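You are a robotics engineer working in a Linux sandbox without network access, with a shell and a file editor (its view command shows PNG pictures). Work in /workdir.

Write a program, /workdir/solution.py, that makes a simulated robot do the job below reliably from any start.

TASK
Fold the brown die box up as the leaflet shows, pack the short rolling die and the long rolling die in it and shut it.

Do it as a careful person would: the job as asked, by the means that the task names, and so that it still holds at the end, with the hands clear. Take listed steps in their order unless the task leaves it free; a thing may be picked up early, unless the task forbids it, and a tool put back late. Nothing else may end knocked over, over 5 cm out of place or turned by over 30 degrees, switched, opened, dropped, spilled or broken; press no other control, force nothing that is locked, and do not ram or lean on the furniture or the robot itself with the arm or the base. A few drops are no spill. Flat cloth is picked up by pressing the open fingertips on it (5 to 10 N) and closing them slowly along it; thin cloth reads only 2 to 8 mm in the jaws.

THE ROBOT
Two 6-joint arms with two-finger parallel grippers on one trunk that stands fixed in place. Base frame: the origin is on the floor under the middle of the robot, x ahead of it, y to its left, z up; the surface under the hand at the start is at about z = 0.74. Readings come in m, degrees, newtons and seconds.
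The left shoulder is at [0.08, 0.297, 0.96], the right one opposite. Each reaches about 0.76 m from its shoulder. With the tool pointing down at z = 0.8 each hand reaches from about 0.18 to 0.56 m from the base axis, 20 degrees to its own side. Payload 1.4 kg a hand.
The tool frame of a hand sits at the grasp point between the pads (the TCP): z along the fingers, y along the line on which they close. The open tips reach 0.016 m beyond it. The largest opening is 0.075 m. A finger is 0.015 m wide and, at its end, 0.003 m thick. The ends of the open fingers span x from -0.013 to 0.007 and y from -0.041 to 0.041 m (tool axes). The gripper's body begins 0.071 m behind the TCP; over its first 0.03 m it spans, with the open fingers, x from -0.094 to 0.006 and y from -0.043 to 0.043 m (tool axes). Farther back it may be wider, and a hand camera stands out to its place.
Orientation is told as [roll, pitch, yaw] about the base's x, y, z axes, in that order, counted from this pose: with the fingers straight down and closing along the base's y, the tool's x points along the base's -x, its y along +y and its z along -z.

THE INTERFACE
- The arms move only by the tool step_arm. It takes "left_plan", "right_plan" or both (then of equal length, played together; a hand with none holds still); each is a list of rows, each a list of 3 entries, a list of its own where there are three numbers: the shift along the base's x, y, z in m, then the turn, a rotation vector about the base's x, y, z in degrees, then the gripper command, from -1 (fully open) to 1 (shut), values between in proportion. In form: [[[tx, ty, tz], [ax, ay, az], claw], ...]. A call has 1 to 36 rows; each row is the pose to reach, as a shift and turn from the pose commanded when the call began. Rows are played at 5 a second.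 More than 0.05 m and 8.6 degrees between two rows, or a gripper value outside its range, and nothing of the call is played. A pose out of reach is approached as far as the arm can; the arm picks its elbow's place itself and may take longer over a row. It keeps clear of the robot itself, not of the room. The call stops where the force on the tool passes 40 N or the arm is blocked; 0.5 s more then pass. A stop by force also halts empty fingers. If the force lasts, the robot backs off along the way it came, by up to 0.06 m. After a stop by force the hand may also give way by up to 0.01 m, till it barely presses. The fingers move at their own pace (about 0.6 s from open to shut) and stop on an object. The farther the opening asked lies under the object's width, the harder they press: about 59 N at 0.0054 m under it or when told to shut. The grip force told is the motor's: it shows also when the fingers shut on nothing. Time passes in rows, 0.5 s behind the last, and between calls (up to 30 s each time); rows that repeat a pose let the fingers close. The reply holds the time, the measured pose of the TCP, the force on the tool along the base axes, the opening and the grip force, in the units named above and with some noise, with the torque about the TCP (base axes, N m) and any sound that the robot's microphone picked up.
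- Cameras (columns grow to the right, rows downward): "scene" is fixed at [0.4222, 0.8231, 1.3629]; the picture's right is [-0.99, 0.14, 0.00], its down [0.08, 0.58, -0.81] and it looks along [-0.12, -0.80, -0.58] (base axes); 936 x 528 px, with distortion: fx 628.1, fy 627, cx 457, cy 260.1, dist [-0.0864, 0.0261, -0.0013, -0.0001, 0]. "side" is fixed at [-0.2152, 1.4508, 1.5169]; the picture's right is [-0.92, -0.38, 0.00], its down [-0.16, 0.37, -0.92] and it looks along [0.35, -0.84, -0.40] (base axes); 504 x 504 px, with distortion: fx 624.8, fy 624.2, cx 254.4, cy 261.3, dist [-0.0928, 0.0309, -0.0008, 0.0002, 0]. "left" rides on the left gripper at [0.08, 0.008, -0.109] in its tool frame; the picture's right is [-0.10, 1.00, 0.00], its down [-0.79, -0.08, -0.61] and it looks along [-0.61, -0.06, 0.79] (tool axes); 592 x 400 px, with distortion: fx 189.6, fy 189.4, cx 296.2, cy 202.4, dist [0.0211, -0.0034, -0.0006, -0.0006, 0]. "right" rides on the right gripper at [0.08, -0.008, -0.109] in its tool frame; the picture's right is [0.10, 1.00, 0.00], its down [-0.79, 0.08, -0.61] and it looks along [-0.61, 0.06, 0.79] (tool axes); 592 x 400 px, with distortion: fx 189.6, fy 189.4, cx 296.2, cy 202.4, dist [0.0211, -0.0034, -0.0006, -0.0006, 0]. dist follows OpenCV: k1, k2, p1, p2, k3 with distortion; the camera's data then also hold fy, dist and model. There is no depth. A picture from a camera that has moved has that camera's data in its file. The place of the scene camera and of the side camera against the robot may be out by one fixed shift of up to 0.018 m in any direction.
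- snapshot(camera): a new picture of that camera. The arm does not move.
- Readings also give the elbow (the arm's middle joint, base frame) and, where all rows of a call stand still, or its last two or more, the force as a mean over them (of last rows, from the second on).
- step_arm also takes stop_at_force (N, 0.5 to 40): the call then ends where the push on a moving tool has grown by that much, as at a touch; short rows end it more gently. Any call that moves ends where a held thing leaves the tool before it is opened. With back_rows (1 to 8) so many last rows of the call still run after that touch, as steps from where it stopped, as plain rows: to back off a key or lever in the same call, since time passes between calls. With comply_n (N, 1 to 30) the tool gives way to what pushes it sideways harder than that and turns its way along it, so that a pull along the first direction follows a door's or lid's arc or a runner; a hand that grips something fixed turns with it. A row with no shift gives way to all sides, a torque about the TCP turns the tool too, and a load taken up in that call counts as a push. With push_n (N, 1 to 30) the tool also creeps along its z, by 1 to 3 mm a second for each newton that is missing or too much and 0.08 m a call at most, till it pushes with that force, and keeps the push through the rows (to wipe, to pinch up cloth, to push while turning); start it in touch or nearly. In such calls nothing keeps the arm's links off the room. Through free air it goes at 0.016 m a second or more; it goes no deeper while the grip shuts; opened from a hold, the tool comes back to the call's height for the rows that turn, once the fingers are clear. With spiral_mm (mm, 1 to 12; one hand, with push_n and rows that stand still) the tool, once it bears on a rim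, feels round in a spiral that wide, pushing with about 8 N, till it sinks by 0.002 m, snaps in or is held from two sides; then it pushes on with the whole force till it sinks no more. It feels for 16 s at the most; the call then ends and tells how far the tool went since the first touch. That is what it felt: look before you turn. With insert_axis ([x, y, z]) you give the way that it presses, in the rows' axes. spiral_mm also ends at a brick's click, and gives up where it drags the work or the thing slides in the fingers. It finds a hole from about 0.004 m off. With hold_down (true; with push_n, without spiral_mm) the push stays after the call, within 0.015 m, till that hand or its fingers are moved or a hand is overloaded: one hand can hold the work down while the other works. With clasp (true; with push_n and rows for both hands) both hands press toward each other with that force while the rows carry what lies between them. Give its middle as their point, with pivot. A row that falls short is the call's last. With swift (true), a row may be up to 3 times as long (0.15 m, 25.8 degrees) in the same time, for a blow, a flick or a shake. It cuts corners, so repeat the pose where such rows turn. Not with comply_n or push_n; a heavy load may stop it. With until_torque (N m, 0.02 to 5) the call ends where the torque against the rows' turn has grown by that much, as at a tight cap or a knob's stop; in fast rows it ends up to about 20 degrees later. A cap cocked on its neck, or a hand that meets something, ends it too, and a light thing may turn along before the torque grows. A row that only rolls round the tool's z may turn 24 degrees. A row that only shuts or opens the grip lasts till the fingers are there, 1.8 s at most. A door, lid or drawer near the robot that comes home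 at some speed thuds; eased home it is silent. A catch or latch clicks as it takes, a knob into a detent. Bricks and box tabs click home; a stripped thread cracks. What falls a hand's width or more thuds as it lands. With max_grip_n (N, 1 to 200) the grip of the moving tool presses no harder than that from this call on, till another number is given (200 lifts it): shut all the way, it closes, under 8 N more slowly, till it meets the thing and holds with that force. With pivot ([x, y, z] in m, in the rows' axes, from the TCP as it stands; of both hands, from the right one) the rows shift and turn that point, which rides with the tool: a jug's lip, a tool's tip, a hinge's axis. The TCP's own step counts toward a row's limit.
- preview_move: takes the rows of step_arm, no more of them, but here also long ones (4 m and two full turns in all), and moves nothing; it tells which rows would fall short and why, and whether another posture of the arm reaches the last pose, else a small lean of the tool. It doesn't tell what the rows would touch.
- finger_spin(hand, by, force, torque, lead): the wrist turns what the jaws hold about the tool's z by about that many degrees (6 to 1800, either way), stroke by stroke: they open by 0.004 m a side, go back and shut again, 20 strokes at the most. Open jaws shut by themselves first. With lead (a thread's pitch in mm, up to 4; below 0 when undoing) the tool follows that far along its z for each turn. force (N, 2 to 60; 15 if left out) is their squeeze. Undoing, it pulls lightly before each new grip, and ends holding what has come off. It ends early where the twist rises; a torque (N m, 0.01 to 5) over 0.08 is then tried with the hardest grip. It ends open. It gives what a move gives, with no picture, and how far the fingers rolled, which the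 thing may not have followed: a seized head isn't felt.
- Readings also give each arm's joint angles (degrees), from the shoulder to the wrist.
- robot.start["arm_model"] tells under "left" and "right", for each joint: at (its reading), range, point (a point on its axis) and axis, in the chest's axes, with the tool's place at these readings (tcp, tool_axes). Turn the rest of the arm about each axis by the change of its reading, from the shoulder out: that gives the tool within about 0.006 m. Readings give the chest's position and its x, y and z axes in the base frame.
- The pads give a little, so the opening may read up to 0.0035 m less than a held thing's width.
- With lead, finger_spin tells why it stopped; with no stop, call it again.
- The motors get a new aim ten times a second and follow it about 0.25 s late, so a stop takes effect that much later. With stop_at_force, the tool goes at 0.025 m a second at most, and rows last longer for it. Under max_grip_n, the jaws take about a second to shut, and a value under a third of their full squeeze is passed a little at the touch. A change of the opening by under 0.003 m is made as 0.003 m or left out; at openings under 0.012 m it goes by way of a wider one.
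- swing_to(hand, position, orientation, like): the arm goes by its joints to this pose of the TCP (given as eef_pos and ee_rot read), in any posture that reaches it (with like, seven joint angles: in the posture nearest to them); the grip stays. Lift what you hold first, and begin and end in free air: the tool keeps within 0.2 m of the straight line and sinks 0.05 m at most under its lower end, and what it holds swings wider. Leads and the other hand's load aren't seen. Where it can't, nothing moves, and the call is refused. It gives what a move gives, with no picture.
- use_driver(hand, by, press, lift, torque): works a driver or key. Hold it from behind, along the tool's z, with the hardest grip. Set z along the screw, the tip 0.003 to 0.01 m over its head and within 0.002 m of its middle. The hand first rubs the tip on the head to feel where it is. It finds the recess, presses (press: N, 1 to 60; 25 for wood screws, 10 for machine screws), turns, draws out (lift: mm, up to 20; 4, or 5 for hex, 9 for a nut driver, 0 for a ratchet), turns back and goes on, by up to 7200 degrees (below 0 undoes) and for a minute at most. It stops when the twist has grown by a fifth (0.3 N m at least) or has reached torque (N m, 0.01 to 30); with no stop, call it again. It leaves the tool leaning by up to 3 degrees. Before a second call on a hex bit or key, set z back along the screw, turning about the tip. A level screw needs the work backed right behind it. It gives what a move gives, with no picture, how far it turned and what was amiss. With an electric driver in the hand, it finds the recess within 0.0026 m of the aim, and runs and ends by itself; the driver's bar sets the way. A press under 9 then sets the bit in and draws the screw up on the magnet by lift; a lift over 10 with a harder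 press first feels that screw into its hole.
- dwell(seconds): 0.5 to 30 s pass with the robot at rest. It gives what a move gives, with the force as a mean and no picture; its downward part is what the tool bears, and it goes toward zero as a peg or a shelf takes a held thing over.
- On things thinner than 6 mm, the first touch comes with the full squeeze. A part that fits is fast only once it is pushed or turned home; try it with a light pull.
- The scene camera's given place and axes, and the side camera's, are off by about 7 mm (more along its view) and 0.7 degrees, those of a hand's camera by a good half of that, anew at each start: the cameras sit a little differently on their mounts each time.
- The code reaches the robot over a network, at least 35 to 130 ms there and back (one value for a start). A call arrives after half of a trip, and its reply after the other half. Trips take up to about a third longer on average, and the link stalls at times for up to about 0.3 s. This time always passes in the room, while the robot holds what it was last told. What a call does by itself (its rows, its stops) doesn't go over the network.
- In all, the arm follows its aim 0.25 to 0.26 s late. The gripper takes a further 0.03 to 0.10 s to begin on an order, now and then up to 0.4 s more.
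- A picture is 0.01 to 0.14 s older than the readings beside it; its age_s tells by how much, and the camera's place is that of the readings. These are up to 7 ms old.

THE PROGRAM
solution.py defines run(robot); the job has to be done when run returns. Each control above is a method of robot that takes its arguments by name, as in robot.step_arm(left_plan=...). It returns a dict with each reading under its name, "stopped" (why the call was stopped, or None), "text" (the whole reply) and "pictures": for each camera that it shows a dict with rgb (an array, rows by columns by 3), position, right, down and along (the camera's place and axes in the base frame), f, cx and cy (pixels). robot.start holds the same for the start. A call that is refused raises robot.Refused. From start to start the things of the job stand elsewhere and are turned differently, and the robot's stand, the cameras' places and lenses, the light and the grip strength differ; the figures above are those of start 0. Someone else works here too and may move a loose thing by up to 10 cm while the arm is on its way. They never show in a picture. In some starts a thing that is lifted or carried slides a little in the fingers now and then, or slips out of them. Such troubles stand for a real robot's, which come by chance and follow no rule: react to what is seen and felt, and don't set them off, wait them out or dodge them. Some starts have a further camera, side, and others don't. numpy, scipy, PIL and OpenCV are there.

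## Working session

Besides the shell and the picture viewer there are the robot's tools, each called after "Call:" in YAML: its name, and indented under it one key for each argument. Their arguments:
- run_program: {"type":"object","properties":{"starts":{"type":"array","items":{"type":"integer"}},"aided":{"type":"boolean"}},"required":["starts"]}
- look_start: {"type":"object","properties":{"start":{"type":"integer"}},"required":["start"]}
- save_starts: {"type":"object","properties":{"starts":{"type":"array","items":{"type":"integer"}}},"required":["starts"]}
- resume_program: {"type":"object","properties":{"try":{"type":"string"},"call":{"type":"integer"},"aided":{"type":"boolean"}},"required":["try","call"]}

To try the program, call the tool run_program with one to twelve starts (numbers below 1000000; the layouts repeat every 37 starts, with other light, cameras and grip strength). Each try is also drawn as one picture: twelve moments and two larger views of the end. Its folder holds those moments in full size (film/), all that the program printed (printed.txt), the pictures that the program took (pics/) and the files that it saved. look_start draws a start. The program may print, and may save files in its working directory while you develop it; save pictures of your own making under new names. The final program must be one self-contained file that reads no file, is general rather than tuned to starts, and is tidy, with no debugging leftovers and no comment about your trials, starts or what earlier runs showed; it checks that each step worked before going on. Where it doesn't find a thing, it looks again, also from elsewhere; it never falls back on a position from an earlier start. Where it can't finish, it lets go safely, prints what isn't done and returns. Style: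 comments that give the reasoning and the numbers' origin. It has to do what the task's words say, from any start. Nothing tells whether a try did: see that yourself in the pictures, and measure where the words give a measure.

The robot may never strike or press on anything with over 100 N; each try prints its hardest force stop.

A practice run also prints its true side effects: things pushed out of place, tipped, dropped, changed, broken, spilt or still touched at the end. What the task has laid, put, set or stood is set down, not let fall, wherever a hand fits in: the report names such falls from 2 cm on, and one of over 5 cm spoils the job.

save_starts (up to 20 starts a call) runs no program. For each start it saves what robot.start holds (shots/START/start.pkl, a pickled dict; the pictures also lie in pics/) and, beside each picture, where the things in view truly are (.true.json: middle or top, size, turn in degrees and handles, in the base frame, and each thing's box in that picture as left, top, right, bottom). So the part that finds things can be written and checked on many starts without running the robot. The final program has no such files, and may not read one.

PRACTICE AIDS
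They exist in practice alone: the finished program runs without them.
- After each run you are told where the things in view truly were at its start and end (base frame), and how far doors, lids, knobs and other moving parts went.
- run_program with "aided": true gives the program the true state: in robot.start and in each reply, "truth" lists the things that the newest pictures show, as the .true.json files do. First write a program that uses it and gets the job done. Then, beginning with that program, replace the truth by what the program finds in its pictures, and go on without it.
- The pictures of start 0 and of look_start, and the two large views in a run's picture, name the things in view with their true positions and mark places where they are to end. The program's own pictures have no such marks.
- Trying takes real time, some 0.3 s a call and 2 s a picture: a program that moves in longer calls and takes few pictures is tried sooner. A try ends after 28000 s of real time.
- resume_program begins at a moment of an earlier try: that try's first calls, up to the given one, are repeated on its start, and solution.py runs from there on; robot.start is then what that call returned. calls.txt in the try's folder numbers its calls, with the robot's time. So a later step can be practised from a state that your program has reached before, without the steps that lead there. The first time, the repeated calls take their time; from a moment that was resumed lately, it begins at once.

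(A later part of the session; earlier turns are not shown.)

```bash
cd /workdir; cat src/50_bench.py src/60_prepare.py
```

```text
# ------------------------------------------------------- looking and holding

# Where both hands reach all round the box: its lid points to the left, its front wall to the right hand.
BENCH = Frame(390, 0, 90)


def spoke(side, angle):
    """The way that a panel points if it lay flat toward this side and is raised by the angle."""
    return vec(0, side * cos(angle), sin(angle))


class Handling(Robot):
    """Keeps track of the box, and holds and carries it."""

    def __init__(self, link):
        super().__init__(link)
        self.box = None
        self.holder = None      # the arm that keeps the box in place
        self.load = None        # the arm that carries a die, and the aim at which it took it

    @property
    def bench(self):
        """The box's frame, turned by quarter turns so that x points ahead and y to the left."""
        frame = self.box.frame
        return frame.sub(0, 0, -90 * round(frame.yaw / 90))

    def angle(self, crease):
        return self.box.state[crease]

    def note(self, changes):
        self.box = self.box.but(changes)

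    def look(self, *arms, bent=()):
        """Bring the box's place and the creases in `bent` up to date; gives how far the place was off.
        Creases that hang on each other are given together, as a tuple."""
        pictures = [self.eyes.take(arm) for arm in (*arms, None)]
        groups, before = [(group,) if isinstance(group, str) else group for group in bent], self.box.frame
        free = {"x": 6, "y": 6, "yaw": 2, **{name: 10 for group in groups for name in group}}

        def score(box):
            return sum(picture.score(box) for picture in pictures)

        def refine(box, reaches=(12, 8, 5, 3, 2, 2)):
            own = [copy.copy(picture) for picture in pictures]
            return fit(own, box, {**{name: 1.5 for name in box.state}, **free}, (1.5, 0.25), reaches), own

        # Fitting edges only finds what is within some 10 mm. Anything further off has to show in the areas,
        # by more cells than blur and shade account for. The guess that then explains the most edges wins.
        guesses = [self.box]
        for reach, turns in (130, np.arange(-45, 46, 5)), (25, np.arange(-4, 5, 2)):
            trial = search(pictures, guesses[-1], guesses[-1].state["yaw"] + turns, reach)
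            guesses += [trial] * (score(trial) > 1.06 * score(guesses[-1]))
        for group in groups:
            trial = max((guesses[-1].but(dict(zip(group, angles)))
                         for angles in itertools.product(range(0, 111, 10), repeat=len(group))), key=score)
            guesses += [trial] * (score(trial) > score(guesses[-1]) + 60)
        result, corrected = max([refine(self.box, (5, 3, 2, 2)), *map(refine, guesses)],
                                key=lambda pair: pair[0].points - 2 * pair[0].strays)
        expect(result.points > 60 and result.strays < 0.6 * result.points, "the box is not seen clearly")
        self.note({name: result.thing.state[name] for name in free})
        for picture, true in zip(pictures[:-1], corrected):
            picture.arm.nudge = displacement((picture.p, picture.C), (true.p, true.C))[:3]
            picture.arm.renew()
        return apart(self.box.frame, before) + 2 * abs(wrap(self.box.state["yaw"] - before.yaw))

    def approach(self, goals, height=90, bent=()):
        """Bring hands near the box and look; if it is no longer where it was, follow it.
        goals: a function that gives (arm, aim) pairs for the box as it then stands."""
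        for _ in range(3):
            moves = goals()
            self.travel(*moves, height=height)
            if self.look(*[arm for arm, _ in moves], bent=bent) < 25:
                return
        raise Trouble("the box does not stay in its place")

    def overhead(self):
        """A height at which the fingertips pass over the box, or over the dies if it is flat."""
        return max(90, np.vstack(self.box.solids())[:, 2].max() - TABLE + 40)

    def withdraw(self, *arms):
        away = [(arm, arm.rest) for arm in arms if apart(arm.aim, arm.rest) > 20]
        if away:
            self.travel(*away, height=self.overhead() if self.box else 200)

    def pressing(self, x, y, R, force=20):
        """Shut fingertips on the card. 20 N give it 7 N of friction on the table; much more would bend a leaning
        wrist so far that the robot takes the arm for blocked."""
        return self.bench.aim((x, y, CARD), R, force=(0, 0, -force))

    def press(self, arm, aim):
        self.move((arm, up(aim, max(10, arm.aim.p[2] - aim.p[2])), up(aim, 10), up(aim, 0), aim), step=12)
        self.holder = arm

    def release(self):
        """The hand that holds the box lets go and rises clear of the walls."""
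        arm, self.holder = self.holder, None
        if arm is not None and arm.gap < 1:
            self.move((arm, up(arm.aim, 0), up(arm.aim, 8), drawn(arm.aim, 100)), step=15)
        elif arm is not None:
            loose = up(arm.aim, 0)._replace(gap=30)
            self.move((arm, up(arm.aim, 0), loose, loose, up(drawn(loose, 50), 10)), step=10)

    def clamp(self, arm, *aims, thick=CARD, step=12):
        """Go through the aims and shut the fingers on card at the last. The pads give about 1 mm."""
        shut = aims[-1]._replace(gap=0)
        self.move((arm, *aims, shut, shut), step=step)
        self.check_grip(arm, thick)

    @staticmethod
    def check_grip(arm, thick=CARD):
        expect(thick - 2.2 < arm.gap < thick + 2, "the %s hand holds %.1f mm, not %.0f" % (arm.name, arm.gap, thick))

    def clamp_side(self, arm):
        """Take the side that ends up far from the robot, leaning the tool the way that the arm reaches."""
        def at(depth):
            return self.box.grip("right side", (10 * arm.side, -HALF_V - WALL + depth, 0),
                                 90 + 25 * arm.side, -arm.side, 40)

        self.approach(lambda: [(arm, up(at(26), 72))], bent=SIDES)
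        self.clamp(arm, up(at(26), 45), at(26))
        self.holder = arm

    def clamp_front(self):
        """The right hand takes the locked front wall, which is stiff enough to steer the whole box by."""
        def at(depth):
            return self.box.grip("front", (-HALF_U - WALL + depth, 5, 3.4), -18, 1, 35)

        if self.holder is not self.right:
            self.approach(lambda: [(self.right, at(-35))], height=self.overhead())
            self.clamp(self.right, at(-20), at(32), thick=9.8, step=10)
            self.move((self.right, self.right.aim._replace(force=vec(0, 0, -6))))
            self.release()
            self.holder = self.right
            self.withdraw(self.left)

    def carry(self, goal):
        """The hand that has the box clamped takes it there, just off the table."""
        arm, start, gap = self.holder, self.box.frame, self.holder.gap
        self.move((arm, *[up(start.ride(arm.aim, frame), 2) for frame in start.toward(goal, 12)],
                   start.ride(arm.aim, goal)), step=12)
        self.box = self.box.at(goal)
        expect(abs(arm.gap - gap) < 1.2, "the box has slipped from the fingers")

    def lay(self, arm, aim):
        """Set down the die in this hand. A hard grip springs wide open, so it is eased first."""
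        loose = aim._replace(gap=Die.WIDTH + 5)
        self.move((arm, up(aim, 6), aim), step=8)
        self.move((arm, aim), max_grip_n=6)
        self.move((arm, loose, loose, up(loose, 20), up(loose, 70)), step=8)
        self.move((arm, arm.aim), max_grip_n=200)
        self.load = None

    def back_off(self):
        """Let go of everything and bring the hands to rest, from wherever a failed step has left them."""
        def free(arm):
            if self.load and self.load[0] is arm and abs(arm.gap - Die.WIDTH) < 5:
                self.travel((arm, up(self.load[1], 30)), height=self.overhead())
                self.lay(*self.load)
            elif arm is self.holder:
                self.release()
            else:
                loose = up(arm.aim, 0)._replace(gap=min(arm.gap + 20, OPEN) if arm.gap > 1 else 0)
                self.move((arm, loose, loose, drawn(loose, 50)), step=12)

        def rise(arm):
            self.move((arm, arm.raised(arm.aim, self.overhead() if self.box else 200)))

        def rest(arm):
            if arm.lost:
                self.regain(arm)
            self.withdraw(arm)

        for arm in sorted(self.arms, key=lambda arm: arm is self.holder):
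            for part in free, rise, rest:
                try:
                    part(arm)
                except Trouble as trouble:
                    print("While backing off:", trouble)
        self.holder = self.load = None
# ------------------------------------------------------------ making ready

# Views of the flat blank for each hand: from its middle ahead and to the hand's own side, height, roll, pitch, yaw.
# They turn every joint well each way; the second lot lies near the poses in which the hands will fold.
FIRST_VIEWS = (-20, 40, 150, -15, -10, 20), (0, 0, 120, 0, -30, -75), (20, 20, 130, 15, 0, -25)
SECOND_VIEWS = (0, 90, 110, -30, 0, 0), (-40, 20, 110, 10, -15, -100), (-80, -30, 130, 0, -35, -45), (20, 40, 100, 25, 0, 0)
# Where the box stands for each fold of the left hand: in its reach, clear of the other arm and of the trunk.
STANDS = {"ears": Frame(403, 0, 104), "back": Frame(390, 0, 95), "flap": Frame(390, 0, 100),
          "left wing": Frame(455, 0, 102), "right wing": Frame(410, 10, 138)}


class Preparing(Handling):
    """Finds the things, calibrates, clears the bench and lays the blank straight."""

    def __init__(self, link):
        super().__init__(link)
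        self.dies = []          # the short one first
        self.packed = []
        self.free = None        # the cells in which the table is known to be bare
        self.place = None       # where the blank is to lie while its sides are folded

    def find_blank(self):
        """Gives the pictures that it took."""
        self.withdraw(*self.arms)
        pictures = [self.eyes.take(arm) for arm in (*self.arms, None)]
        self.box = search(pictures, Box(420, 50, 0), np.arange(0, 360, 6), 300)
        expect(max(picture.score(self.box) / (picture.stencil(self.box).sum() + 1) for picture in pictures) > 0.45,
               "the blank is not seen")
        return pictures

    def survey(self, views):
        """Calibrate on the blank where it lies; gives the pictures, with their cameras' corrected poses."""
        eyes, known = self.eyes, len(self.eyes.sightings)
        pictures = self.find_blank()
        blank, middle, first = self.box, self.box.frame.world((40, 0, 0)), pictures[-1]
        eyes.places.append(vec(*(blank.state[name] for name in ("x", "y", "yaw"))))
        for arm in self.arms:
            k = arm.side
            for ahead, aside, height, roll, pitch, yaw in views:
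                # Not so far that the hand could meet what stands behind the blank, and nearer if out of reach.
                wanted, near = vec(min(middle[0] + ahead, 440), k * max(k * middle[1] + aside, -60), height), vec(330, 200 * k, height)
                aims = [ROOM.aim(wanted + t * (near - wanted), rpy(k * roll, pitch, k * yaw), OPEN) for t in np.linspace(0, 1, 11)]
                aim = next((aim for aim in aims if arm.suits(aim, 8)), None)
                if aim is not None:
                    self.travel((arm, aim))
                    pictures.append(eyes.take(arm))
            self.withdraw(arm)
        pictures.append(eyes.take())
        before, after = (search([picture], blank, blank.state["yaw"] + np.arange(-30, 31, 2), 130).frame
                         for picture in (first, pictures[-1]))
        expect(apart(before, after) < 7 and abs(before.yaw - after.yaw) < 3, "the blank has been moved")
        seen = [picture.arm for picture in pictures[3:] if eyes.sight(picture, blank)]
        if min(map(seen.count, self.arms)) < 2:
            del eyes.sightings[known:]
            raise Trouble("the hands' cameras do not see the blank clearly")
        self.box = eyes.calibrate()
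        for picture in pictures:
            picture.place(eyes.pose(picture.arm, picture.q))
        return pictures

    def take_stock(self):
        """Find the blank, the dies and the bare table, and choose where to work."""
        pictures = self.survey(FIRST_VIEWS)
        for more in self.sweep():
            pictures += more
            found = [die for picture in pictures for die in picture.dies() if self.within_bounds(die)]
            groups = sorted(([other for other in found if apart(other.frame, die.frame) < 25] for die in found), key=len)
            groups = groups[-1:] + [group for group in groups if apart(group[0].frame, groups[-1][0].frame) > 55][-1:]
            if len(groups) == 2 and len(groups[1]) > 1:
                break
        expect(len(groups) == 2, "two dies are not seen")
        self.dies = sorted((sorted(group, key=lambda die: die.state["length"])[len(group) // 2] for group in groups),
                           key=lambda die: die.state["length"])
        # The leaflet shows boxes too, so only green counts as bare, and what the blank and the dies cover.
        bare = np.max([picture.spread_out(picture.table) > 0.5 for picture in pictures], axis=0).astype(np.uint8)
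        bare |= cv2.dilate(cells(solid for thing in (self.box, *self.dies) for solid in thing.solids()), disc(20))
        self.free = cv2.morphologyEx(bare, cv2.MORPH_CLOSE, disc(15))
        self.place = self.choose_place()

    @staticmethod
    def within_bounds(die):
        return 150 < die.state["x"] < 750 and abs(die.state["y"]) < 580

    def sweep(self):
        """Yields more and more pictures of the table, from other places each time."""
        yield []
        for x, y, yaw in (360, 150, -30), (380, 400, 20), (280, 250, 80):
            for arm in self.arms:
                self.travel((arm, ROOM.aim((x, y * arm.side, 200), rpy(0, -10, yaw * arm.side), OPEN)), height=200)
                picture = self.eyes.take(arm)
                self.withdraw(arm)
                yield [picture]

    def choose_place(self):
        """The lid points ahead or at the robot, so that each side lies under one hand. The blank keeps off what
        stands on the table, and may hang over the near edge as long as its middle is borne."""
        def cost(place):
            blank = self.box.at(place)
            standing = cv2.dilate(cells(blank.solids()), disc(25)) & (GRID[..., 0] > 480)
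            borne = cells([place.world([(u, v, 0) for u in (-HALF_U, HALF_U) for v in (-150, 150)])])
            return (((standing | borne) > self.free).sum() + apart(place, Frame(395, 40, 0))
                    + 10 * max(0, abs(wrap(place.yaw - self.box.state["yaw"])) - 90))

        return min((Frame(x, y, yaw) for x in (380, 395, 410) for y in (40, 60, 80) for yaw in (0, 180)), key=cost)

    @staticmethod
    def over(frame, lean):
        """The aim to take or leave a die. The tool leans only about the line on which the fingers close."""
        return frame.aim((0, 0, 6), rpy(0, -lean), OPEN)

    @staticmethod
    def reaches(arm, aim):
        return arm.suits(aim) and arm.suits(up(aim, 70))

    def grasp(self, arm, frame):
        """The most upright aim that takes a die across its width, and its lean; None if there is none in reach."""
        out = heading(frame.p - arm.base)
        turns = sorted((frame, frame.sub(0, 0, 180)), key=lambda turned: abs(wrap(turned.yaw - out)))
        return next(((self.over(turned, lean), lean) for lean in (0, 10, -10, 20, -20, 30, -30, 40) for turned in turns
                     if self.reaches(arm, self.over(turned, lean))), None)

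    def follow(self, die, arm):
        """Find the die again, by this hand's camera if it can; gives how far it is from where it was."""
        def looks():
            yield [self.eyes.take(arm)]
            self.withdraw(arm)
            yield [self.eyes.take(camera) for camera in (*self.arms, None)]
            yield from self.sweep()

        for pictures in looks():
            found = [seen for picture in pictures for seen in picture.dies() if self.within_bounds(seen)
                     and all(other is die or apart(seen.frame, other.frame) > 25 for other in self.dies)]
            if found:
                seen, before = min(found, key=lambda seen: apart(seen.frame, die.frame)), die.frame
                die.state = die.at(seen.frame).state
                return apart(seen.frame, before) + abs(wrap(2 * (seen.state["yaw"] - before.yaw))) / 2
        raise Trouble("a die is not seen")

    def pick(self, die):
        """Look at the die from close by, take it and lift it; gives the arm and the tool's lean."""
        def plan():
            """Where no grasp is in reach, the aim is a fingertip on the die's top, to draw it nearer."""
            arm = self.left if die.state["y"] > 0 else self.right
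            touch = ROOM.aim((*die.frame.p[:2], Die.HEIGHT), rpy(0, -40, heading(die.frame.p - arm.base)), OPEN)
            return arm, *(self.grasp(arm, die.frame) or (touch, None))

        for _ in range(6):
            arm, aim, lean = plan()
            self.withdraw(self.other(arm))
            hover = arm.raised(up(aim, 60), 0)
            self.travel((arm, hover), height=self.overhead() if apart(arm.aim, hover) > 130 else 60)
            if self.follow(die, arm) > 20 or apart(arm.aim, hover) > 20 or plan()[0] is not arm:
                continue
            arm, aim, lean = plan()
            if lean is not None:
                self.travel((arm, up(aim, 40)._replace(gap=55)), height=45)
                self.clamp(arm, aim._replace(gap=55), thick=Die.WIDTH + 0.5)
                self.load = arm, arm.aim
                self.move((arm, up(arm.aim, 30)), step=10)
                self.check_grip(arm, Die.WIDTH + 0.5)
                return arm, lean
            # A fingertip grips steel better than the table does.
            way, touch = rot("z", heading(arm.base - aim.p))[:, 0], aim._replace(gap=0)
            pull = touch._replace(p=touch.p + 80 * way, force=4 * way - vec(0, 0, 8))
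            self.move((arm, up(touch, 30), touch, touch._replace(force=vec(0, 0, -8)), pull._replace(p=touch.p), pull,
                       up(pull, 0), up(pull, 50)), step=8)
            die.state = die.at(Frame(*pull.p[:2], die.state["yaw"])).state
        raise Trouble("a die cannot be taken")

    def clear_away(self, index):
        """Move a die aside if the blank or a hand will sweep over it."""
        die, other = self.dies[index], self.dies[1 - index]
        frames = self.box.frame.toward(self.place, 8) + self.place.toward(BENCH, 10) + list(STANDS.values())
        # The hands come down to the table ahead of the front wall and behind the flap.
        hands = BENCH.world([(u, v, 0) for u in (-270, 360) for v in (-100, 90)])
        clearance = distance_from(cells([hands] + [solid for frame in frames for solid in self.box.at(frame).solids()]))
        room = distance_from(self.free == 0)
        if clearance(die.frame.p) > 55:
            return
        arm, lean = self.pick(die)

        def merit(spot):
            # A die's corners lie 42 mm from its middle, and the gripper's body juts out 94 mm ahead of it.
            margin = min(clearance(spot.p) - 60, room(spot.p) - 60, room(spot.p + vec(70, 0, 0)) - 50,
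                         apart(spot, other.frame) - 110, 10)
            return margin - 0.03 * apart(spot, Frame(340, 420 * arm.side, 0))

        spots = sorted((Frame(x, y * arm.side, 0) for x in range(260, 561, 20) for y in range(100, 521, 20)), key=merit)
        spot = next(spot for spot in spots[::-1] if all(self.reaches(arm, self.over(spot, a)) for a in (0, lean)))
        aim = self.over(spot, lean)._replace(gap=0)
        self.travel((arm, up(aim, 25)), height=35)
        self.check_grip(arm, Die.WIDTH + 0.5)
        self.lay(arm, aim)
        die.state = die.at(spot).state

    def straighten(self):
        """Drag the blank to its place with a fingertip of each hand, and calibrate there."""
        for _ in range(4):
            self.withdraw(*self.arms)
            self.look(*self.arms)
            start, swing = self.box.frame, wrap(self.place.yaw - self.box.state["yaw"])
            if apart(start, self.place) < 25 and abs(swing) < 12:
                self.survey(SECOND_VIEWS)
                return
            # The arms' give takes up about 8 degrees of the turn.
            goal, rows = self.place.sub(0, 0, np.clip(swing, -8, 8)), {}
            for arm in self.arms:
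                # Half way through the turn the fingertips are abreast. Card slides on the table at 0.45 of the push.
                spot = rot("z", -start.yaw - swing / 2) @ vec(0, 90 * arm.side, CARD)
                points = np.array([frame.world(spot) for frame in start.toward(goal, 12)])
                rows[arm] = [arm.raised(Aim(p, rpy(-10 * arm.side), 0, None), 0)._replace(
                    force=8 * (0.45 * way / np.linalg.norm(way) - vec(0, 0, 1)))
                    for p, way in zip(points, np.gradient(points, axis=0))]
            self.travel(*[(arm, arm.raised(up(aims[0], 40), 0)) for arm, aims in rows.items()])
            down = vec(0, 0, -8)
            self.move(*[(arm, up(aims[0], 0), aims[0]._replace(force=down), *aims, aims[-1]._replace(force=down),
                         up(aims[-1], 0), up(aims[-1], 40)) for arm, aims in rows.items()], step=8)
            self.box = self.box.at(self.place)
        raise Trouble("the blank does not follow the fingertips")
```

```bash
cd /workdir; cat src/70_fold.py src/80_job.py
```

```text
# ------------------------------------------------------------------- folding

# A crease springs back to about 0.6 of the angle that it is held at, and takes some 2.5 s to set. So a panel
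# that is to stand at 90 degrees is folded to about 150 and held there. A wall's crease resists with 0.2 N m.

class Folding(Preparing):
    """The leaflet's steps. Most are worked in the bench's y-z plane, where `spoke` gives a panel's way."""

    def fold_up(self, arm, hold, name, foot, length, end, tilt, seconds):
        """Fold a flat panel up from this arm's side while the other hand presses at `hold()`. Its crease lies `foot`
        from the middle of the base. It is held at the angle `end` for some seconds, with the tool at that tilt."""
        k, holder, r = arm.side, self.other(arm), length - 1

        def edge(angle, r, inward=0.0, lift=0.0, gap=32):
            """The outer finger's pad against the cut edge."""
            return self.bench.aim(vec(0, k * foot, 0) + r * spoke(k, angle), rpy(-12 * k), gap, k,
                                  lift * spoke(k, angle + 90) - inward * spoke(k, angle))

        def behind(angle, push=0.0, r=43):
            """Shut fingertips on the outer face."""
            point = vec(0, k * (foot + 4 * sin(angle)), CARD / 2 - 2 * cos(angle)) + r * spoke(k, angle)
            return self.bench.aim(point, rpy(-k * np.interp(angle, [30, 90], [40, tilt])), force=push * spoke(k, angle + 90))

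        self.approach(lambda: [(holder, up(hold(), 80)), (arm, up(edge(0, r + 40, gap=OPEN), 80))], bent=[name])
        self.press(holder, hold())
        held = holder.aim
        for _ in range(4):
            if self.angle(name) > 12:
                break
            # No finger gets under card that lies flat. But a pad that is pressed against the edge with 10 N lifts
            # it by friction. The tip first feels for the table, so that it meets the edge at its full height.
            # If the edge slips off, it stays raised a little, and that gives the next go a better hold.
            self.move((arm, up(edge(0, r + 13), 20)))
            self.move((arm, edge(0, r + 12), edge(0, r + 12, 1, -4), edge(0, r, 3.5, -3), edge(0, r, 10, -2)),
                      (holder, held._replace(force=held.force + self.bench.R @ vec(0, 4.5 * k, 0))), step=4)
            self.move((arm, *[edge(a, r, np.interp(a, [25, 52], [10, 5.3]), min(4, 0.21 * a))
                              for a in np.linspace(0, 45 + 7 * (name == "top"), 14)[1:]]), step=8)
            self.wait(4)
            self.move((arm, edge(34, r, 2), up(edge(0, r + 13), 30), up(edge(0, r + 17, gap=0), 33)), (holder, held), step=6)
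            self.note({name: 22})
            self.look(arm, bent=[name])
        expect(self.angle(name) > 12, "the card does not come off the table")
        self.move((arm, up(behind(4, r=r + 16), 25)))
        self.move((arm, behind(4, r=r + 14), behind(5),
                   *[behind(a, np.interp(a, [10, 40], [0, 3.5])) for a in np.linspace(8, end, int(end / 7))]), step=6)
        self.wait(seconds)
        rest = 0.56 * end
        self.move((arm, *[behind(a, np.interp(a, [rest + 6, end], [0, 3])) for a in np.linspace(end - 5, rest - 16, 8)],
                   up(behind(rest - 24, r=r + 3), 40)), step=8)
        self.note({name: rest})
        self.release()
        self.look(arm, holder, bent=[name])
        expect(self.angle(name) > rest - 11, "it springs back to %.0f degrees" % self.angle(name))

    def fold_side(self, arm):
        """A side stops at 142 degrees, where its ears meet the front and back walls."""
        name = SIDES[int(arm.side * cos(self.box.state["yaw"]) < 0)]
        self.fold_up(arm, lambda: self.pressing(0, -30 * arm.side, rpy(25 * arm.side)), name, HALF_V, WALL, 148, 25, 8)

    def swivel(self):
        """Turn the tray by one of its sides, so that the front wall lies under the right hand."""
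        for _ in range(3):
            swing = wrap(BENCH.yaw - self.box.state["yaw"])
            if apart(self.box.frame, BENCH) < 20 and abs(swing) < 8:
                return
            arm = self.right if swing > 20 else self.left
            self.release()
            self.withdraw(self.other(arm))
            self.clamp_side(arm)
            self.carry(BENCH)
            self.release()
            self.look(arm, bent=SIDES)
        raise Trouble("the tray does not get to the bench")

    def hold_tray(self):
        """The left hand presses the tray down, leaning away from the front wall."""
        def hold(y):
            return self.pressing(-20, y, rpy(-25))

        if self.holder is None:
            self.approach(lambda: [(self.left, up(hold(60), 110))], bent=SIDES)
            self.move((self.left, up(hold(25), 70)))
            self.press(self.left, hold(25))

    def fold_ears(self, arm):
        """The right hand folds the front ears, the left one the back ears."""
        k, end = arm.side, "front" if arm is self.right else "back"
        ears = {1: "right %s ear" % end, -1: "left %s ear" % end}     # the far one and the near one

        def view():
            return [(arm, self.bench.aim((0, 90 * k, 120), rpy(0, -30, -90 * k), OPEN))]

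        if arm is self.right:
            self.swivel()
            self.withdraw(*[arm] * (self.holder is None))
            self.hold_tray()
        else:
            self.clamp_front()
            self.carry(STANDS["ears"])
        self.approach(view, bent=[*ears.values()])
        for far, name in ears.items():
            if self.angle(name) < 72:
                self.fold_ear(arm, far)
                self.note({name: 86})
        self.approach(view, bent=[*ears.values()])
        expect(min(map(self.angle, ears.values())) > 72, "a %s ear is not folded in" % end)

    def fold_ear(self, arm, far):
        """One finger sweeps the ear round its upright crease. It starts low, with its tip leading, or it would tip
        the side over and jam the ear on the wall below. Toward the end the other finger backs the side."""
        k = arm.side
        foot = self.bench.at((far * HALF_V, k * WALL, CARD / 2), rot("y", far * (90 - self.angle(SIDES[int(far > 0)]))))

        def at(angle, push=0.0, above=0):
            along, outward = vec(-far * sin(angle), k * cos(angle), 0), vec(far * cos(angle), k * sin(angle), 0)
            r, height, tilt = (np.interp(angle, [40, 70], ends) for ends in ((42, 36), (18, 28), (9, 0)))
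            point = r * along + 1.5 * outward + vec(far * np.interp(angle, [70, 110], [6, 0]), 5.4 * k, height + above)
            return foot.aim(point, rot("y", far * tilt) @ rpy(0, -40, -90 * k),
                            np.interp(angle, [40, 70, 95, 125], [0, 50, 50, 1.5 - far * point[0]]), -k * far,
                            -push * outward * vec(np.interp(angle, [95, 125], [1, 0]), 1, 0))

        self.travel((arm, at(-25, above=60)), height=75)
        self.move((arm, at(-25), *[at(a, np.interp(a, [0, 20, 90], [0, 3, 2])) for a in np.linspace(-15, 152, 24)]), step=6)
        self.wait(6)
        self.move((arm, *[at(a) for a in np.linspace(142, 70, 8)], *[up(drawn(at(70), 8), h) for h in (0, 45)]), step=8)

    def curl_front(self):
        """Break in the crease at the top of the front wall while the left hand holds that wall on the table, from
        between the ears. Once the wall stands, a push on a straight inner wall would only bend both over."""
        self.swivel()
        self.withdraw(self.right)
        self.release()
        self.fold_up(self.right, lambda: self.pressing(0, -HALF_U - 18, rpy(0, -43, -90), 15), "top",
                     HALF_U + WALL, 56, 120, 45, 5)

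    def raise_front(self):
        """Raise the front wall against the ears, roll the inner wall over them and pinch its tabs into their slots."""
        arm, foot = self.right, vec(-5, -HALF_U, CARD / 2)

        def on_inner(front, curl, r, face=1):
            """A point on the inner wall's outer face, with the front wall raised and the two creases at its top
            curled by so much together. The first of them takes most of the curl."""
            return (foot + WALL * spoke(-1, front) + 6.8 * spoke(-1, front + min(0.85 * curl, 90))
                    + r * spoke(-1, front + curl) + face * CARD / 2 * spoke(-1, front + curl - 90))

        def astride(front, curl, gap=0, r=27):
            return self.bench.aim(on_inner(front, curl, r, 0), rpy(90 - front - curl), gap)

        def outer_pad(point, tilt, gap, force=(0, 0, 0)):
            return self.bench.aim(point, rpy(tilt), gap, -1, force)

        self.swivel()
        self.approach(lambda: [(arm, outer_pad(foot + vec(0, -110, 110), 20, OPEN))], height=110, bent=[("front", "top")])
        self.hold_tray()
        if self.angle("front") < 12:
            # By the inner wall it is lifted far enough to stay off the table; then a finger goes under it.
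            curl = self.angle("top")
            self.clamp(arm, astride(0, curl, 35, 70), astride(0, curl, 35), step=10)
            self.move((arm, *[astride(a, curl - 0.2 * a)._replace(force=self.bench.R @ (2.5 * spoke(-1, a + 100)))
                              for a in np.linspace(5, 58, 10)]), step=6)
            self.wait(4)
            self.move((arm, astride(45, curl - 5), astride(34, curl), astride(34, curl, 45),
                       outer_pad(foot + 75 * spoke(-1, 38), 20, 50)), step=8)
        self.move((arm, outer_pad(foot + 75 * spoke(-1, 14), 40, 45),
                   *[outer_pad(foot + 44 * spoke(-1, a) + 2 * spoke(-1, a - 90), np.interp(a, [60, 87], [40, 56]),
                               np.interp(a, [20, 50], [40, 73]), np.interp(a, [20, 45], [0, 4]) * spoke(-1, a + 90))
                     for a in np.linspace(16, 87, 12)]), step=6)

        def roll(curl):
            """The inner finger comes over the inner wall's edge and draws it down; the outer one stays on the
            front wall, no higher than 38 mm."""
            point = on_inner(89, curl, np.interp(curl, [45, 100], [32, 39]))
            width = point[1] + HALF_U + 2
            tilt = max(0, heading((width, point[2] - 38)))
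            force = 0, np.interp(curl, [60, 100], [2.5, 1.5]), -np.interp(curl, [55, 70, 90, 120, 140], [0, 5, 8, 8, 5])
            return self.bench.aim(point, rpy(tilt), width / cos(tilt), 1, force)

        def pinch(height, gap, lift=0.0, push=0.0):
            return outer_pad(foot + vec(0, -2, height), 0, gap, (0, push, lift))

        self.move((arm, *[roll(curl) for curl in np.linspace(42, 140, 18)]), step=5)
        # The tabs find their slots when the wall is pinched near its foot and not pressed down.
        self.heard = ""
        self.move((arm, pinch(14.5, 34, -4, 1.5), pinch(8.5, 24, -6), pinch(3.5, 22, -9), pinch(5.5, 22),
                   pinch(6.5, 14, 1), pinch(6.5, 0, 1), pinch(6.5, 0, 1)), step=4)
        self.wait(1)
        self.move((arm, pinch(6.5, 14), pinch(6.5, 14), pinch(6.5, 30), pinch(78, 30)), step=8)
        self.note({"front": 90, "top": 84, "inner": 96, "left front ear": 90, "right front ear": 90,
                   "left side": 89, "right side": 89})
        expect(self.heard.count("click") >= 2, "the tabs have not clicked home")

    def behind_back(self, angle, r, push=0.0):
        """Shut fingertips on the outside of the back wall, or of what hangs on it."""
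        point = vec(-5, HALF_U, CARD / 2) + r * spoke(1, angle) + 3 * spoke(1, angle - 90)
        return self.bench.aim(point, rpy(-56), force=push * spoke(1, angle + 90))

    def raise_back(self):
        """The back wall stands up against its ears, and springs half way back. Only a push near its foot
        bends its own crease rather than the lid's."""
        arm, at = self.left, self.behind_back
        self.clamp_front()
        self.carry(STANDS["back"])
        self.approach(lambda: [(arm, up(at(3, 235), 60))], height=self.overhead(), bent=[("back", "lid")])
        if self.angle("back") < 8:
            # The right hand tips the box, so that a finger gets under the flap.
            level = self.right.aim
            self.move((self.right, swung(level, self.bench.world((0, -58, 0)), 7 * self.bench.R[:, 0])), (arm, at(3, 225)), step=6)
            self.move((arm, at(3, 178), at(14, 175)), step=10)
            self.move((self.right, level), (arm, *[at(a, r, 200 / r) for a, r in (
                (25, 175), (35, 175), (45, 165), (55, 140), (65, 95), (70, 45), (80, 45), (90, 45))]), step=12)
        else:
            self.move((arm, at(8, 200), at(8, 110), at(12, 62), at(25, 47, 2), at(45, 45, 4),
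                       *[at(a, 45, 5) for a in (55, 65, 75, 82, 88)]), step=10)
        self.wait(7)
        self.move((arm, at(75, 45, 3), at(55, 45), at(30, 60), at(20, 120), at(25, 230)), step=14)
        self.note({"back": 45, "lid": 20})
        self.withdraw(arm)
        self.look(arm, bent=[("back", "lid")])
        expect(self.angle("back") > 32, "the back wall stands at only %.0f degrees" % self.angle("back"))

    def fold_wing(self, side):
        """The left hand clamps the wing from the flap's end and rolls it over."""
        arm, k, name = self.left, SIDE[side], side + " wing"

        def at(angle, gap=0, out=0, low=0.0, w=0):
            """`low` straightens the lid, so that the wrist can roll far enough."""
            box = self.box.but({name: angle, "back": np.interp(low, [0, 1], [self.angle("back"), 42]),
                                "lid": np.interp(low, [0, 1], [self.angle("lid"), 6])})
            return drawn(box.grip(name, (174, 97 * k, w), 180 + 20 * k, k, gap), out)

        self.clamp_front()
        self.carry(STANDS[name])
        self.approach(lambda: [(arm, at(32, 55, 55, w=-10))], height=200, bent=[("back", "lid"), name])
        start = max(32, self.angle(name))
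        self.move((arm, at(start, 55, 55, w=-10), at(start, 55, w=-10)), step=12)
        self.clamp(arm, at(start))
        # At 154 degrees the finger is wedged between wing and lid. A wing has to end at 87 or more to get
        # past the box's side, so it is given the time to set fully.
        self.move((arm, *[at(a, low=(a - start) / 50) for a in np.linspace(start + 8, 154, 11)]), step=10)
        self.wait(13)
        self.check_grip(arm)
        self.move((arm, *[at(a, low=1) for a in np.linspace(144, 92, 5)], at(92, 30, low=1), at(92, 30, 70, 1)), step=10)
        self.note({name: 90})
        self.look(arm, bent=[name])
        expect(self.angle(name) > 78, "the %s stands at only %.0f degrees" % (name, self.angle(name)))

    def fold_flap(self):
        """The left hand clamps the flap by its end. To roll it over, the wrist needs the lid brought low."""
        arm = self.left

        def at(back, lid, flap, gap=0, out=0):
            return self.box.but({"back": back, "lid": lid, "flap": flap}).grip("flap", (232 + out, 0, 0), 180, -1, gap)

        def angles():
            return self.angle("back"), self.angle("lid"), self.angle("flap")

        self.clamp_front()
        self.carry(STANDS["flap"])
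        self.approach(lambda: [(arm, at(*angles(), OPEN, 60))], height=220, bent=[("back", "lid"), "flap"])
        back, lid, flap = angles()
        self.clamp(arm, at(back, lid, flap, 40, 60), at(back, lid, flap, 40))
        self.move((arm, *[at(np.interp(t, [0, 0.77], [back, 2]), np.interp(t, [0, 0.77], [lid, 12]),
                             flap + t * (110 - flap)) for t in np.linspace(0.1, 1, 10)]), step=10)
        self.wait(5)
        self.check_grip(arm)
        self.move((arm, at(16, 16, 64), at(16, 16, 64, 30), at(16, 16, 64, 30, 50)), step=10)
        self.note({"back": 16, "lid": 16, "flap": 64})
        self.look(arm, bent=[("back", "lid"), "flap"])
        expect(self.angle("flap") > 48, "the flap stands at only %.0f degrees" % self.angle("flap"))
# --------------------------------------------------------- packing, shutting

class Job(Folding):

    def pack(self, index):
        """Lay a die in the box, along the front wall: the short one at the back, the long one at the front,
        with room for the fingers beside them and for the wings and the flap to come in."""
        die, (u, v) = self.dies[index], ((22, 25), (-19, -12))[index]
        if self.holder is not None:
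            self.carry(BENCH)
            self.release()
        arm, lean = self.pick(die)

        def at(height):
            # The die weighs about 2.5 N.
            return self.bench.aim((-v, u, height), rpy(0, -lean), force=(0, 0, 2.5 * (height > 10)))

        self.approach(lambda: [(arm, at(90))], height=self.overhead() if arm.aim.p[1] > -100 else 90)
        self.check_grip(arm, Die.WIDTH + 0.5)
        self.move((arm, at(70), at(16)), step=8)
        self.lay(arm, at(CARD + 6))
        die.state = die.at(self.box.frame.sub(u, v, 90)).state
        self.packed.append(index)

    def shut(self):
        """The left hand brings the lid down; the right one first backs the box, then tucks the flap in."""
        pusher, helper = self.left, self.right
        self.withdraw(pusher)
        self.approach(lambda: [(helper, self.bench.aim((0, -90, 110), rpy(20), OPEN))], bent=[("back", "lid"), "flap"])
        bench = self.bench

        def hinge(back):
            return vec(0, HALF_U, CARD / 2) + WALL * spoke(1, back)

        def on_lid(back, lid, push=0.0, off=0.0, ahead=0.0):
            """Shut fingertips on the lid's outside, 62 mm from its hinge."""
            angle = back + lid
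            return bench.aim(hinge(back) + 62 * spoke(1, angle) + (3.5 + off) * spoke(1, angle - 90),
                             rpy(-np.interp(angle, [35, 90, 145, 180], [62, 55, 52, 42])),
                             force=push * spoke(1, angle + 90) + ahead * spoke(1, angle))

        def lid_to(lid, most, ahead):
            return pusher, on_lid(89.5, lid, ahead=ahead), bench.R @ spoke(1, 180 + lid), 2, most

        def on_flap(flap, off=0.0, down=0.0):
            """Shut fingertips against the flap's tip, with the lid at 55 degrees."""
            point = hinge(90) + 102.8 * spoke(1, 145) + 44 * spoke(1, 145 + flap) - vec(0, 5 + off, 10)
            return bench.aim(point, rpy(np.interp(flap, [70, 110], [0, 15])), force=(0, 0, -down))

        def backing(off=0.0, push=0.0):
            return bench.aim((0, -HALF_U - 4.5 - off, 44), rpy(35), force=(0, push, 0))

        back, lid, flap = self.angle("back"), self.angle("lid"), self.angle("flap")
        near = on_lid(back, lid, off=12)
        self.travel((helper, backing(15)), height=90)
        self.travel((pusher, near._replace(p=near.p + bench.R @ vec(0, 70, 0))), height=120)
        self.move((pusher, near), (helper, backing()), step=10)
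        self.move((pusher, on_lid(back, lid), on_lid(back + 8, lid + 5, 2), on_lid(72, lid + 12, 2.3)), step=6)
        self.move((pusher, on_lid(82, lid + 15, 2.4), on_lid(88, 35, 2.6, 1)), (helper, backing(0, 1)), step=6)
        self.move((pusher, on_lid(89, 45, 2.6, 1)), step=6)
        # At 55 degrees the wings are inside the sides and the flap's tip is still above the front wall.
        expect(self.strive(lid_to(55, 8, 1))[0] < 5, "a wing catches on the box's side")
        self.wait(3)
        before = on_flap(flap, 15)
        self.move((helper, backing(10), backing()._replace(p=before.p + bench.R @ vec(0, -10, -15)), before, on_flap(flap)), step=10)
        for angle in 75, 90, 102, 112:
            self.strive(lid_to(55, 12, 3), (helper, on_flap(angle, down=np.interp(angle, [75, 100], [2, 0])), bench.R[:, 1], 2, 9))
        for angle in 62, 68, 73:
            short = self.strive(lid_to(angle, 20, 3))[0]
        expect(short < 5, "the flap catches on the front wall")
        loose = up(helper.aim, 0)
        self.move((helper, *[loose._replace(p=loose.p + bench.R @ step) for step in (vec(0, -15, 3), vec(0, -70, 30))]),
                  (pusher, on_lid(90, 74, 4, ahead=1)), step=8)
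        for angle in 82, 90:
            self.strive(lid_to(angle, 14, 0))
        self.wait(12)
        self.move((pusher, on_lid(90, 90), on_lid(90, 90, off=90)), step=8)
        self.wait(8)
        self.note({"back": 89, "lid": 90, "flap": 89})
        self.look(helper, pusher, bent=[("back", "lid"), "flap"])
        expect(self.angle("back") + self.angle("lid") > 172, "the lid does not stay shut")

    def steps(self):
        return [("find the blank and the dies", self.take_stock),
                ("move the short die aside", partial(self.clear_away, 0)),
                ("move the long die aside", partial(self.clear_away, 1)),
                ("lay the blank straight", self.straighten),
                ("fold up the first side", partial(self.fold_side, self.left)),
                ("fold up the second side", partial(self.fold_side, self.right)),
                ("fold in the front ears", partial(self.fold_ears, self.right)),
                ("crease the inner wall", self.curl_front),
                ("raise and lock the front wall", self.raise_front),
                ("fold in the back ears", partial(self.fold_ears, self.left)),
                ("raise the back wall", self.raise_back),
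                ("fold the left wing", partial(self.fold_wing, "left")),
                ("fold the right wing", partial(self.fold_wing, "right")),
                ("fold the flap", self.fold_flap),
                ("stand the lid up", self.raise_back),
                ("pack the short die", partial(self.pack, 0)),
                ("pack the long die", partial(self.pack, 1)),
                ("shut the lid", self.shut),
                ("clear the hands", partial(self.withdraw, *self.arms))]

    def work(self, steps):
        """Each step gets four tries; gives the steps that are left undone."""
        for i, (what, step) in enumerate(steps):
            for _ in range(4):
                try:
                    step()
                    if any(arm.lost for arm in self.arms):
                        self.back_off()
                    break
                except Trouble as trouble:
                    print("Could not %s: %s." % (what, trouble))
                    self.back_off()
            else:
                return [what for what, _ in steps[i:]]
        return []


def run(robot):
    job = Job(robot)
    undone = job.work(job.steps())
    print("Not done: " + ", ".join(undone) + "." if undone else "The box is folded, packed and shut.")
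```

```bash
cd /workdir; cat src/dev.py mk.py; cat vw.py lk.py ed.py; df -h /workdir | tail -1
```

```text
# ---- development layer
import pickle,sys,re,time,zlib,builtins
LOG=open('log.txt','w')
def log(*a): builtins.print(*[np.round(x,1).tolist() if isinstance(x,(np.ndarray,float)) else x for x in a],file=LOG,flush=True)
def print(*a): log('!!',*a); builtins.print(*a)
SH={'left side':'Ls','right side':'Rs','left front ear':'Lf','right front ear':'Rf','left back ear':'Lb','right back ear':'Rb','front wall':'F','wall top':'T','inner wall':'I','back wall':'B','lid':'Lid','left lid wing':'Lw','right lid wing':'Rw','lid flap':'Fl'}
MINE={k.replace('lid ','').replace(' wall','').replace('wall ',''):v for k,v in SH.items()}
def dump(job):
    P=lambda a: tuple(a) if isinstance(a,Aim) else a
    return pickle.dumps(dict(arms=[{k:P(v) for k,v in a.__dict__.items()} for a in job.arms],scene=job.eyes.scene,box=job.box and job.box.state,
        holder=job.holder and job.holder.name,packed=job.packed,dies=[d.state for d in job.dies],free=None if job.free is None else zlib.compress(job.free.tobytes()),
        place=job.place and (*job.place.p[:2],job.place.yaw),sightings=[(s.arm and s.arm.name,*s[1:]) for s in job.eyes.sightings],places=job.eyes.places,extra={k:v for k,v in job.__dict__.items() if k in('locked','lidded')}))
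def caller():
    f=sys._getframe(2); names=[]
    while f:
        if f.f_code.co_name not in('call','send','play','<lambda>','move','wait','take','<listcomp>','strive','work','go','run','traced','timed','<module>','look','approach','step','wrapped'): names.append(f.f_code.co_name+':'+str(f.f_lineno-f.f_code.co_firstlineno))
        if f.f_code.co_name=='work': break
        f=f.f_back
    return names[0] if names else '?'
class Link:
    """logs every call"""
    def __init__(s,r): s.r=r; s.start=r.start; s.n=0; s.th={}; s.job=None; s.step=None; s.prev={}; s.note(r.start); s.Refused=r.Refused; s.out=open('rec.pkl','wb'); s.dry=type(r).__name__=='Fake'; s.last=None
    def note(s,r):
        for t in r.get('truth',[]): s.th[t['name']]=t
        s.fresh={t['name'] for t in r.get('truth',[])}
    def ang(s,k): return s.th['brown die box '+{v:k for k,v in SH.items()}[k]]['now']
    def box(s):
        b=s.th['brown die box']; return Box(b['centre'][0]*1000,b['centre'][1]*1000,b['yaw']+90).but({m:s.ang(v) for m,v in MINE.items() if 'brown die box '+{v:k for k,v in SH.items()}[v] in s.th})
    def state(s,full=False):
        if 'brown die box' not in s.th: return ''
        b=s.th['brown die box']; now={v:(round(s.ang(v)),) for k,v in SH.items() if 'brown die box '+k in s.th}
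        now['@']=(*np.round(np.array(b['centre'])*1000-[0,0,741]),wrap(b['yaw']+90),b['tilt'])
        for k in('short','long'):
            d=s.th.get(k+' rolling die')
            if d: now[k]=(*np.round(np.array(d['centre'])*1000-[0,0,748]),(d['yaw']+90)%180-90,d['tilt'])
        ch={k:v for k,v in now.items() if full or abs(np.array(v)-s.prev.get(k,0)).max()>1.6}; s.prev.update(ch)
        return ' '.join(k+'='+','.join('%d'%round(x) for x in v) for k,v in ch.items())
    def errors(s,B):
        if 'brown die box' not in s.th: return ' '.join('%s=%.0f'%(MINE.get(k,k),v) for k,v in B.state.items() if abs(v)>3)
        T=s.box().state; return ' '.join('%s%+.0f'%(MINE.get(k,k),wrap(B.state[k]-T[k])) for k in B.state if abs(wrap(B.state[k]-T[k]))>(2.5 if k in('x','y','yaw') else 4.5))
    def flush(s):
        if s.last: s.last['job']=dump(s.job); s.last['step']=s.step; pickle.dump(s.last,s.out); s.out.flush(); s.last=None
    def __getattr__(s,name):
        def call(**k):
            s.flush(); tag=caller()
            r=getattr(s.r,name)(**k); s.n+=1; s.note(r); b=s.job
            e=dict(n=s.n,name=name,tag=tag,th=dict(s.th),fresh=s.fresh,r={k:v for k,v in r.items() if k not in('pictures','text','truth')})
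            if name=='snapshot': e['cam']=k['camera']; e['pic']={**r['pictures'][k['camera']],'rgb':None}
            elif name!='preview_move':
                o=[]
                for a in b.arms:
                    a.read(r)
                    if a.name+'_plan' in k:
                        d=np.round(a.where().p-a.aim.p)
                        if abs(d).max()>3.5 and len(k[a.name+'_plan'])<36: o.append('%s%d,%d,%d'%(a.name[0],*d))
                        if .7<a.gap<72 and abs(a.gap-a.aim.gap)>1.5 and len(k[a.name+'_plan'])<36: o.append('g%.1f'%a.gap)
                x=[l.replace('; the commanded pose is now the measured one','').replace('stopped in ','')[:130] for l in r['text'].split('\n') if l and not re.match('(left|right)(_| joints)|chest|t:|truth|stops so',l)]
                log(s.n,tag,*o,s.state(),*x)
            s.last=e
            return r
        return call
def setup(robot):
    L=Link(robot)
    if STATE: L.start={**robot.start,'pictures':pickle.loads(STATE)[3]}
    for p in L.start['pictures'].values(): p.setdefault('rgb',np.zeros((9,9,3)))
    j=L.job=Job(L); first=0
    if STATE:
        L.n,th,d,_,first=pickle.loads(STATE); L.th={**th,**L.th}; d=pickle.loads(d); A={a.name:a for a in j.arms}
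        for a,e in zip(j.arms,d['arms']): a.__dict__.update(e); a.aim=Aim(*a.aim); a.command=Aim(*a.command) if len(a.command)==4 else Aim(*a.command,a.aim.gap,np.zeros(3)); a.rest=Aim(*a.rest)
        j.eyes.scene=d['scene']; j.box=Box(0,0,0).but(d['box']); j.holder=A.get(d['holder']); j.packed=d['packed']; j.dies=[Die(0,0,0,0).but(v) for v in d['dies']]
        j.free=np.frombuffer(zlib.decompress(d['free']),np.uint8).reshape(GRID.shape[:2]); j.place=Frame(*d['place']); j.eyes.places=d['places']; j.eyes.sightings=[Sighting(A.get(s[0]),*s[1:]) for s in d['sightings']]; j.__dict__.update(d['extra'])
    else: pickle.dump({c:{k:v for k,v in p.items() if k!='rgb'} for c,p in robot.start['pictures'].items()},open('cams.pkl','wb'))
    return L,j,first
_play=Robot.play
def play(s,rows,**k): s.link.flush(); _play(s,rows,**k)
Robot.play=play
_fit=fit; FITS=[]
def fit(*a,**k): r=_fit(*a,**k); FITS.append(r); return r
_look=Handling.look
def look(s,*a,**k):
    n=len(FITS)
    try: return _look(s,*a,**k)
    finally:
        f=max(FITS[n:],key=lambda f:f.points-2*f.strays,default=None)
        if f: log('   look %d/%d'%(f.points,f.strays)+'*'*(len(FITS)-n-2),s.link.errors(s.box),*[x.name[0]+str(x.nudge.round().astype(int).tolist()).replace(' ','') for x in a if abs(x.nudge).max()>2])
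Handling.look=look
_survey=Preparing.survey
def survey(s,views):
    n=len(FITS)
    try: return _survey(s,views)
    finally: log('   survey',*['%d/%d'%(f.points,f.strays) for f in FITS[n:]],s.link.errors(s.box),*[len(a.tip_errors) for a in s.arms])
Preparing.survey=survey
_follow=Preparing.follow
def follow(s,die,arm):
    r=_follow(s,die,arm); log('   die',die_error(s.link,die)); return r
Preparing.follow=follow
def die_error(L,die):
    T=[t for n,t in L.th.items() if 'rolling' in n]
    if not T: return die.frame.p[:2].round().tolist()
    t=min(T,key=lambda t:np.linalg.norm(np.array(t['centre'][:2])*1000-die.frame.p[:2]))
    return '%s %+d,%+d %+d L%d'%(t['name'][:5],*(die.frame.p[:2]-np.array(t['centre'][:2])*1000).round(),(die.state['yaw']-t['yaw']+90)%180-90,die.state['length'])
class Stop(Exception): pass
def run(robot):
    L,j,first=setup(robot); fails=[0]
    if L.dry: robot.patch(globals(),L,j)
    def wrapped(i,what,f):
        def step():
            L.step=i; L.flush(); L.step=None; log('#',i,what,'t=%d'%j.reply['t'])
            try: f()
            except Trouble as e:
                fails[0]+=1
                if fails[0]>FAILS: log('!! STOP',e); L.snapshot(camera='scene'); raise Stop(e)
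                raise
            if i==0: log('   dies',*[die_error(L,d) for d in j.dies],'place',j.place.p[:2],j.place.yaw)
        return what,step
    try:
        u=j.work([wrapped(i,*s) for i,s in enumerate(j.steps())][first:LAST+1]); L.step=None if u else LAST+1; log('END',u,L.state(True))
    except Stop: pass
    finally: L.flush()
SPLIT={}; SNAP={}
_send=Robot.send
def send(s,poses,options):
    tag=caller_of(); n=SPLIT.get(tag,SPLIT.get(tag.split(':')[0],36))
    r=_send(s,{a:r[:n] for a,r in poses.items()},options)
    if n<36:
        log('      at',*[(a.name[0],s.bench.local(a.where().p).round().astype(int).tolist(),round(a.gap)) for a in poses])
        for c in SNAP.get(tag,()): s.link.snapshot(camera=c)
    return r
def caller_of(): return caller()
Robot.send=send
"""python3 mk.py [last=N] [fails=N] [RUN_startN STEP] [extra.py] | final"""
import sys,pickle,glob,re,os
def recs(r):
    d=sorted(glob.glob('/workdir/runs/%s*'%(r if '_' in r else '%03d_'%int(r))))[0]; f=open(d+'/rec.pkl','rb'); o=[]
    try:
        while 1: o.append(pickle.load(f))
    except EOFError: return d,o
if __name__=='__main__':
    opt=dict(last=99,fails=2); opt.update({a.split('=')[0]:int(a.split('=')[1]) for a in sys.argv[1:] if '=' in a})
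    extra=[a for a in sys.argv[1:] if a.endswith('.py')]; pos=[a for a in sys.argv[1:] if '=' not in a and not a.endswith('.py')]
    core='\n\n'.join(open(f).read() for f in sorted(glob.glob('src/[0-9]*.py'))); st=None
    if pos==['final']: open('solution.py','w').write(core); sys.exit()
    if pos:
        d,rec=recs(pos[0]); r=[r for r in rec if r['step']==int(pos[1])][0]
        cams=pickle.load(open(sorted(glob.glob('runs/*_start'+d.split('start')[1]+'/cams.pkl'))[-1],'rb'))
        st=pickle.dumps((r['n'],r['th'],r['job'],cams,int(pos[1]))); print(d,'call',r['n'],r['tag'],r['name'])
    open('solution.py','w').write('STATE=%r; LAST=%d; FAILS=%d\n'%(st,opt['last'],opt['fails'])+core+''.join('\n\n'+open(f).read() for f in ['src/dev.py']+extra))
"""python3 vw.py RUN n1 n2 ... : pictures of these calls with the true (red) outline from the camera pose that the program used"""
from lib import *
o=recs(sys.argv[1]); ims=[]
for e in o:
    if str(e['n']) in sys.argv[2:] and 'pic' in e:
        im=e['pic']['rgb'][...,::-1]
        if e['cam']=='scene': im=im[60:460,180:772]
        im=im.copy(); cv2.putText(im,'%d %s'%(e['n'],e['cam']),(4,14),0,.5,(0,255,255),1); ims.append(im)
while len(ims)%2: ims.append(0*ims[0])
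cv2.imwrite('v/a.png',np.vstack([np.hstack(ims[i:i+2]) for i in range(0,len(ims),2)]))
"""offline look: python3 lk.py RUN scene_call 'bent' -> v/a.png"""
from lib import *
import lib,zlib
class FL:
    class Refused(Exception): pass
    def __init__(s,st,pics): s.start=st; s.pics=pics
    def snapshot(s,camera): return {'pictures':{camera:s.pics[camera]}}
def job_at(run,n,o=None):
    o=o or recs(run); d,_=mk.recs(run); i=[e['n'] for e in o].index(n); k=i
    while 'pic' in o[k-1] and o[k-1]['cam']!='scene': k-=1
    pics={e['cam']:e['pic'] for e in o[k:i+1]}
    st=pickle.load(open('shots/%d/start.pkl'%(int(d.split('start')[1])%37),'rb'))
    cams=pickle.load(open(sorted(glob.glob('runs/*_start'+d.split('start')[1]+'/cams.pkl'))[-1],'rb'))
    st={**st,'pictures':{c:{**p,'rgb':np.zeros((9,9,3))} for c,p in cams.items()}}
    j=Job(FL(st,pics)); D=pickle.loads(o[i-1]['job']); A={a.name:a for a in j.arms}
    for a,e in zip(j.arms,D['arms']): a.__dict__.update(e); a.aim=Aim(*a.aim); a.rest=Aim(*a.rest)
    j.eyes.scene=D['scene']; j.box=Box(0,0,0).but(D['box']); j.dies=[Die(0,0,0,0).but(v) for v in D['dies']]
    return j,[A[c] for c in pics if c!='scene'],truebox(o[i]['th']) if 'brown die box' in o[i]['th'] else None,pics
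def err(B,T): return ' '.join('%s%+.0f'%(k,wrap(B.state[k]-T.state[k])) for k in B.state if abs(wrap(B.state[k]-T.state[k]))>2.5) if T else str({k:round(v) for k,v in B.state.items()})
_fit=lib.fit; LAST=[]
def fit2(p,*a,**k): r=_fit(p,*a,**k); LAST.append([p,r,a[0]]); return r
lib.fit=fit2
if __name__=='__main__':
    j,arms,T,pics=job_at(sys.argv[1],int(sys.argv[2])); print('before',err(j.box,T))
    try: j.look(*arms,bent=eval(sys.argv[3]))
    except Trouble as e: print(e)
    for P,r,b0 in LAST: print('start',err(b0,T),'->',r.points,r.strays,err(r.thing,T))
    P,r,b0=max(LAST,key=lambda x:x[1].points-2*x[1].strays)
    ims=[draw(pics[p.arm.name if p.arm else 'scene'],p,r.thing) for p in P]; out=[]
    for im,p in zip(ims,P):
        c=p.project(r.thing.frame.world((60,0,40)))*2; x,y=int(np.clip(c[0]-300,0,im.shape[1]-600)),int(np.clip(c[1]-300,0,im.shape[0]-600)); out.append(im[y:y+600,x:x+600])
    cv2.imwrite('v/a.png',np.hstack(out))
def sub(f,a,b):
    import glob
    f=glob.glob('/workdir/src/%s*'%f)[0]; s=open(f).read(); assert s.count(a)==1,(f,a,s.count(a)); open(f,'w').write(s.replace(a,b))
/dev/vda        252G  3.1G   79G   4% /
```

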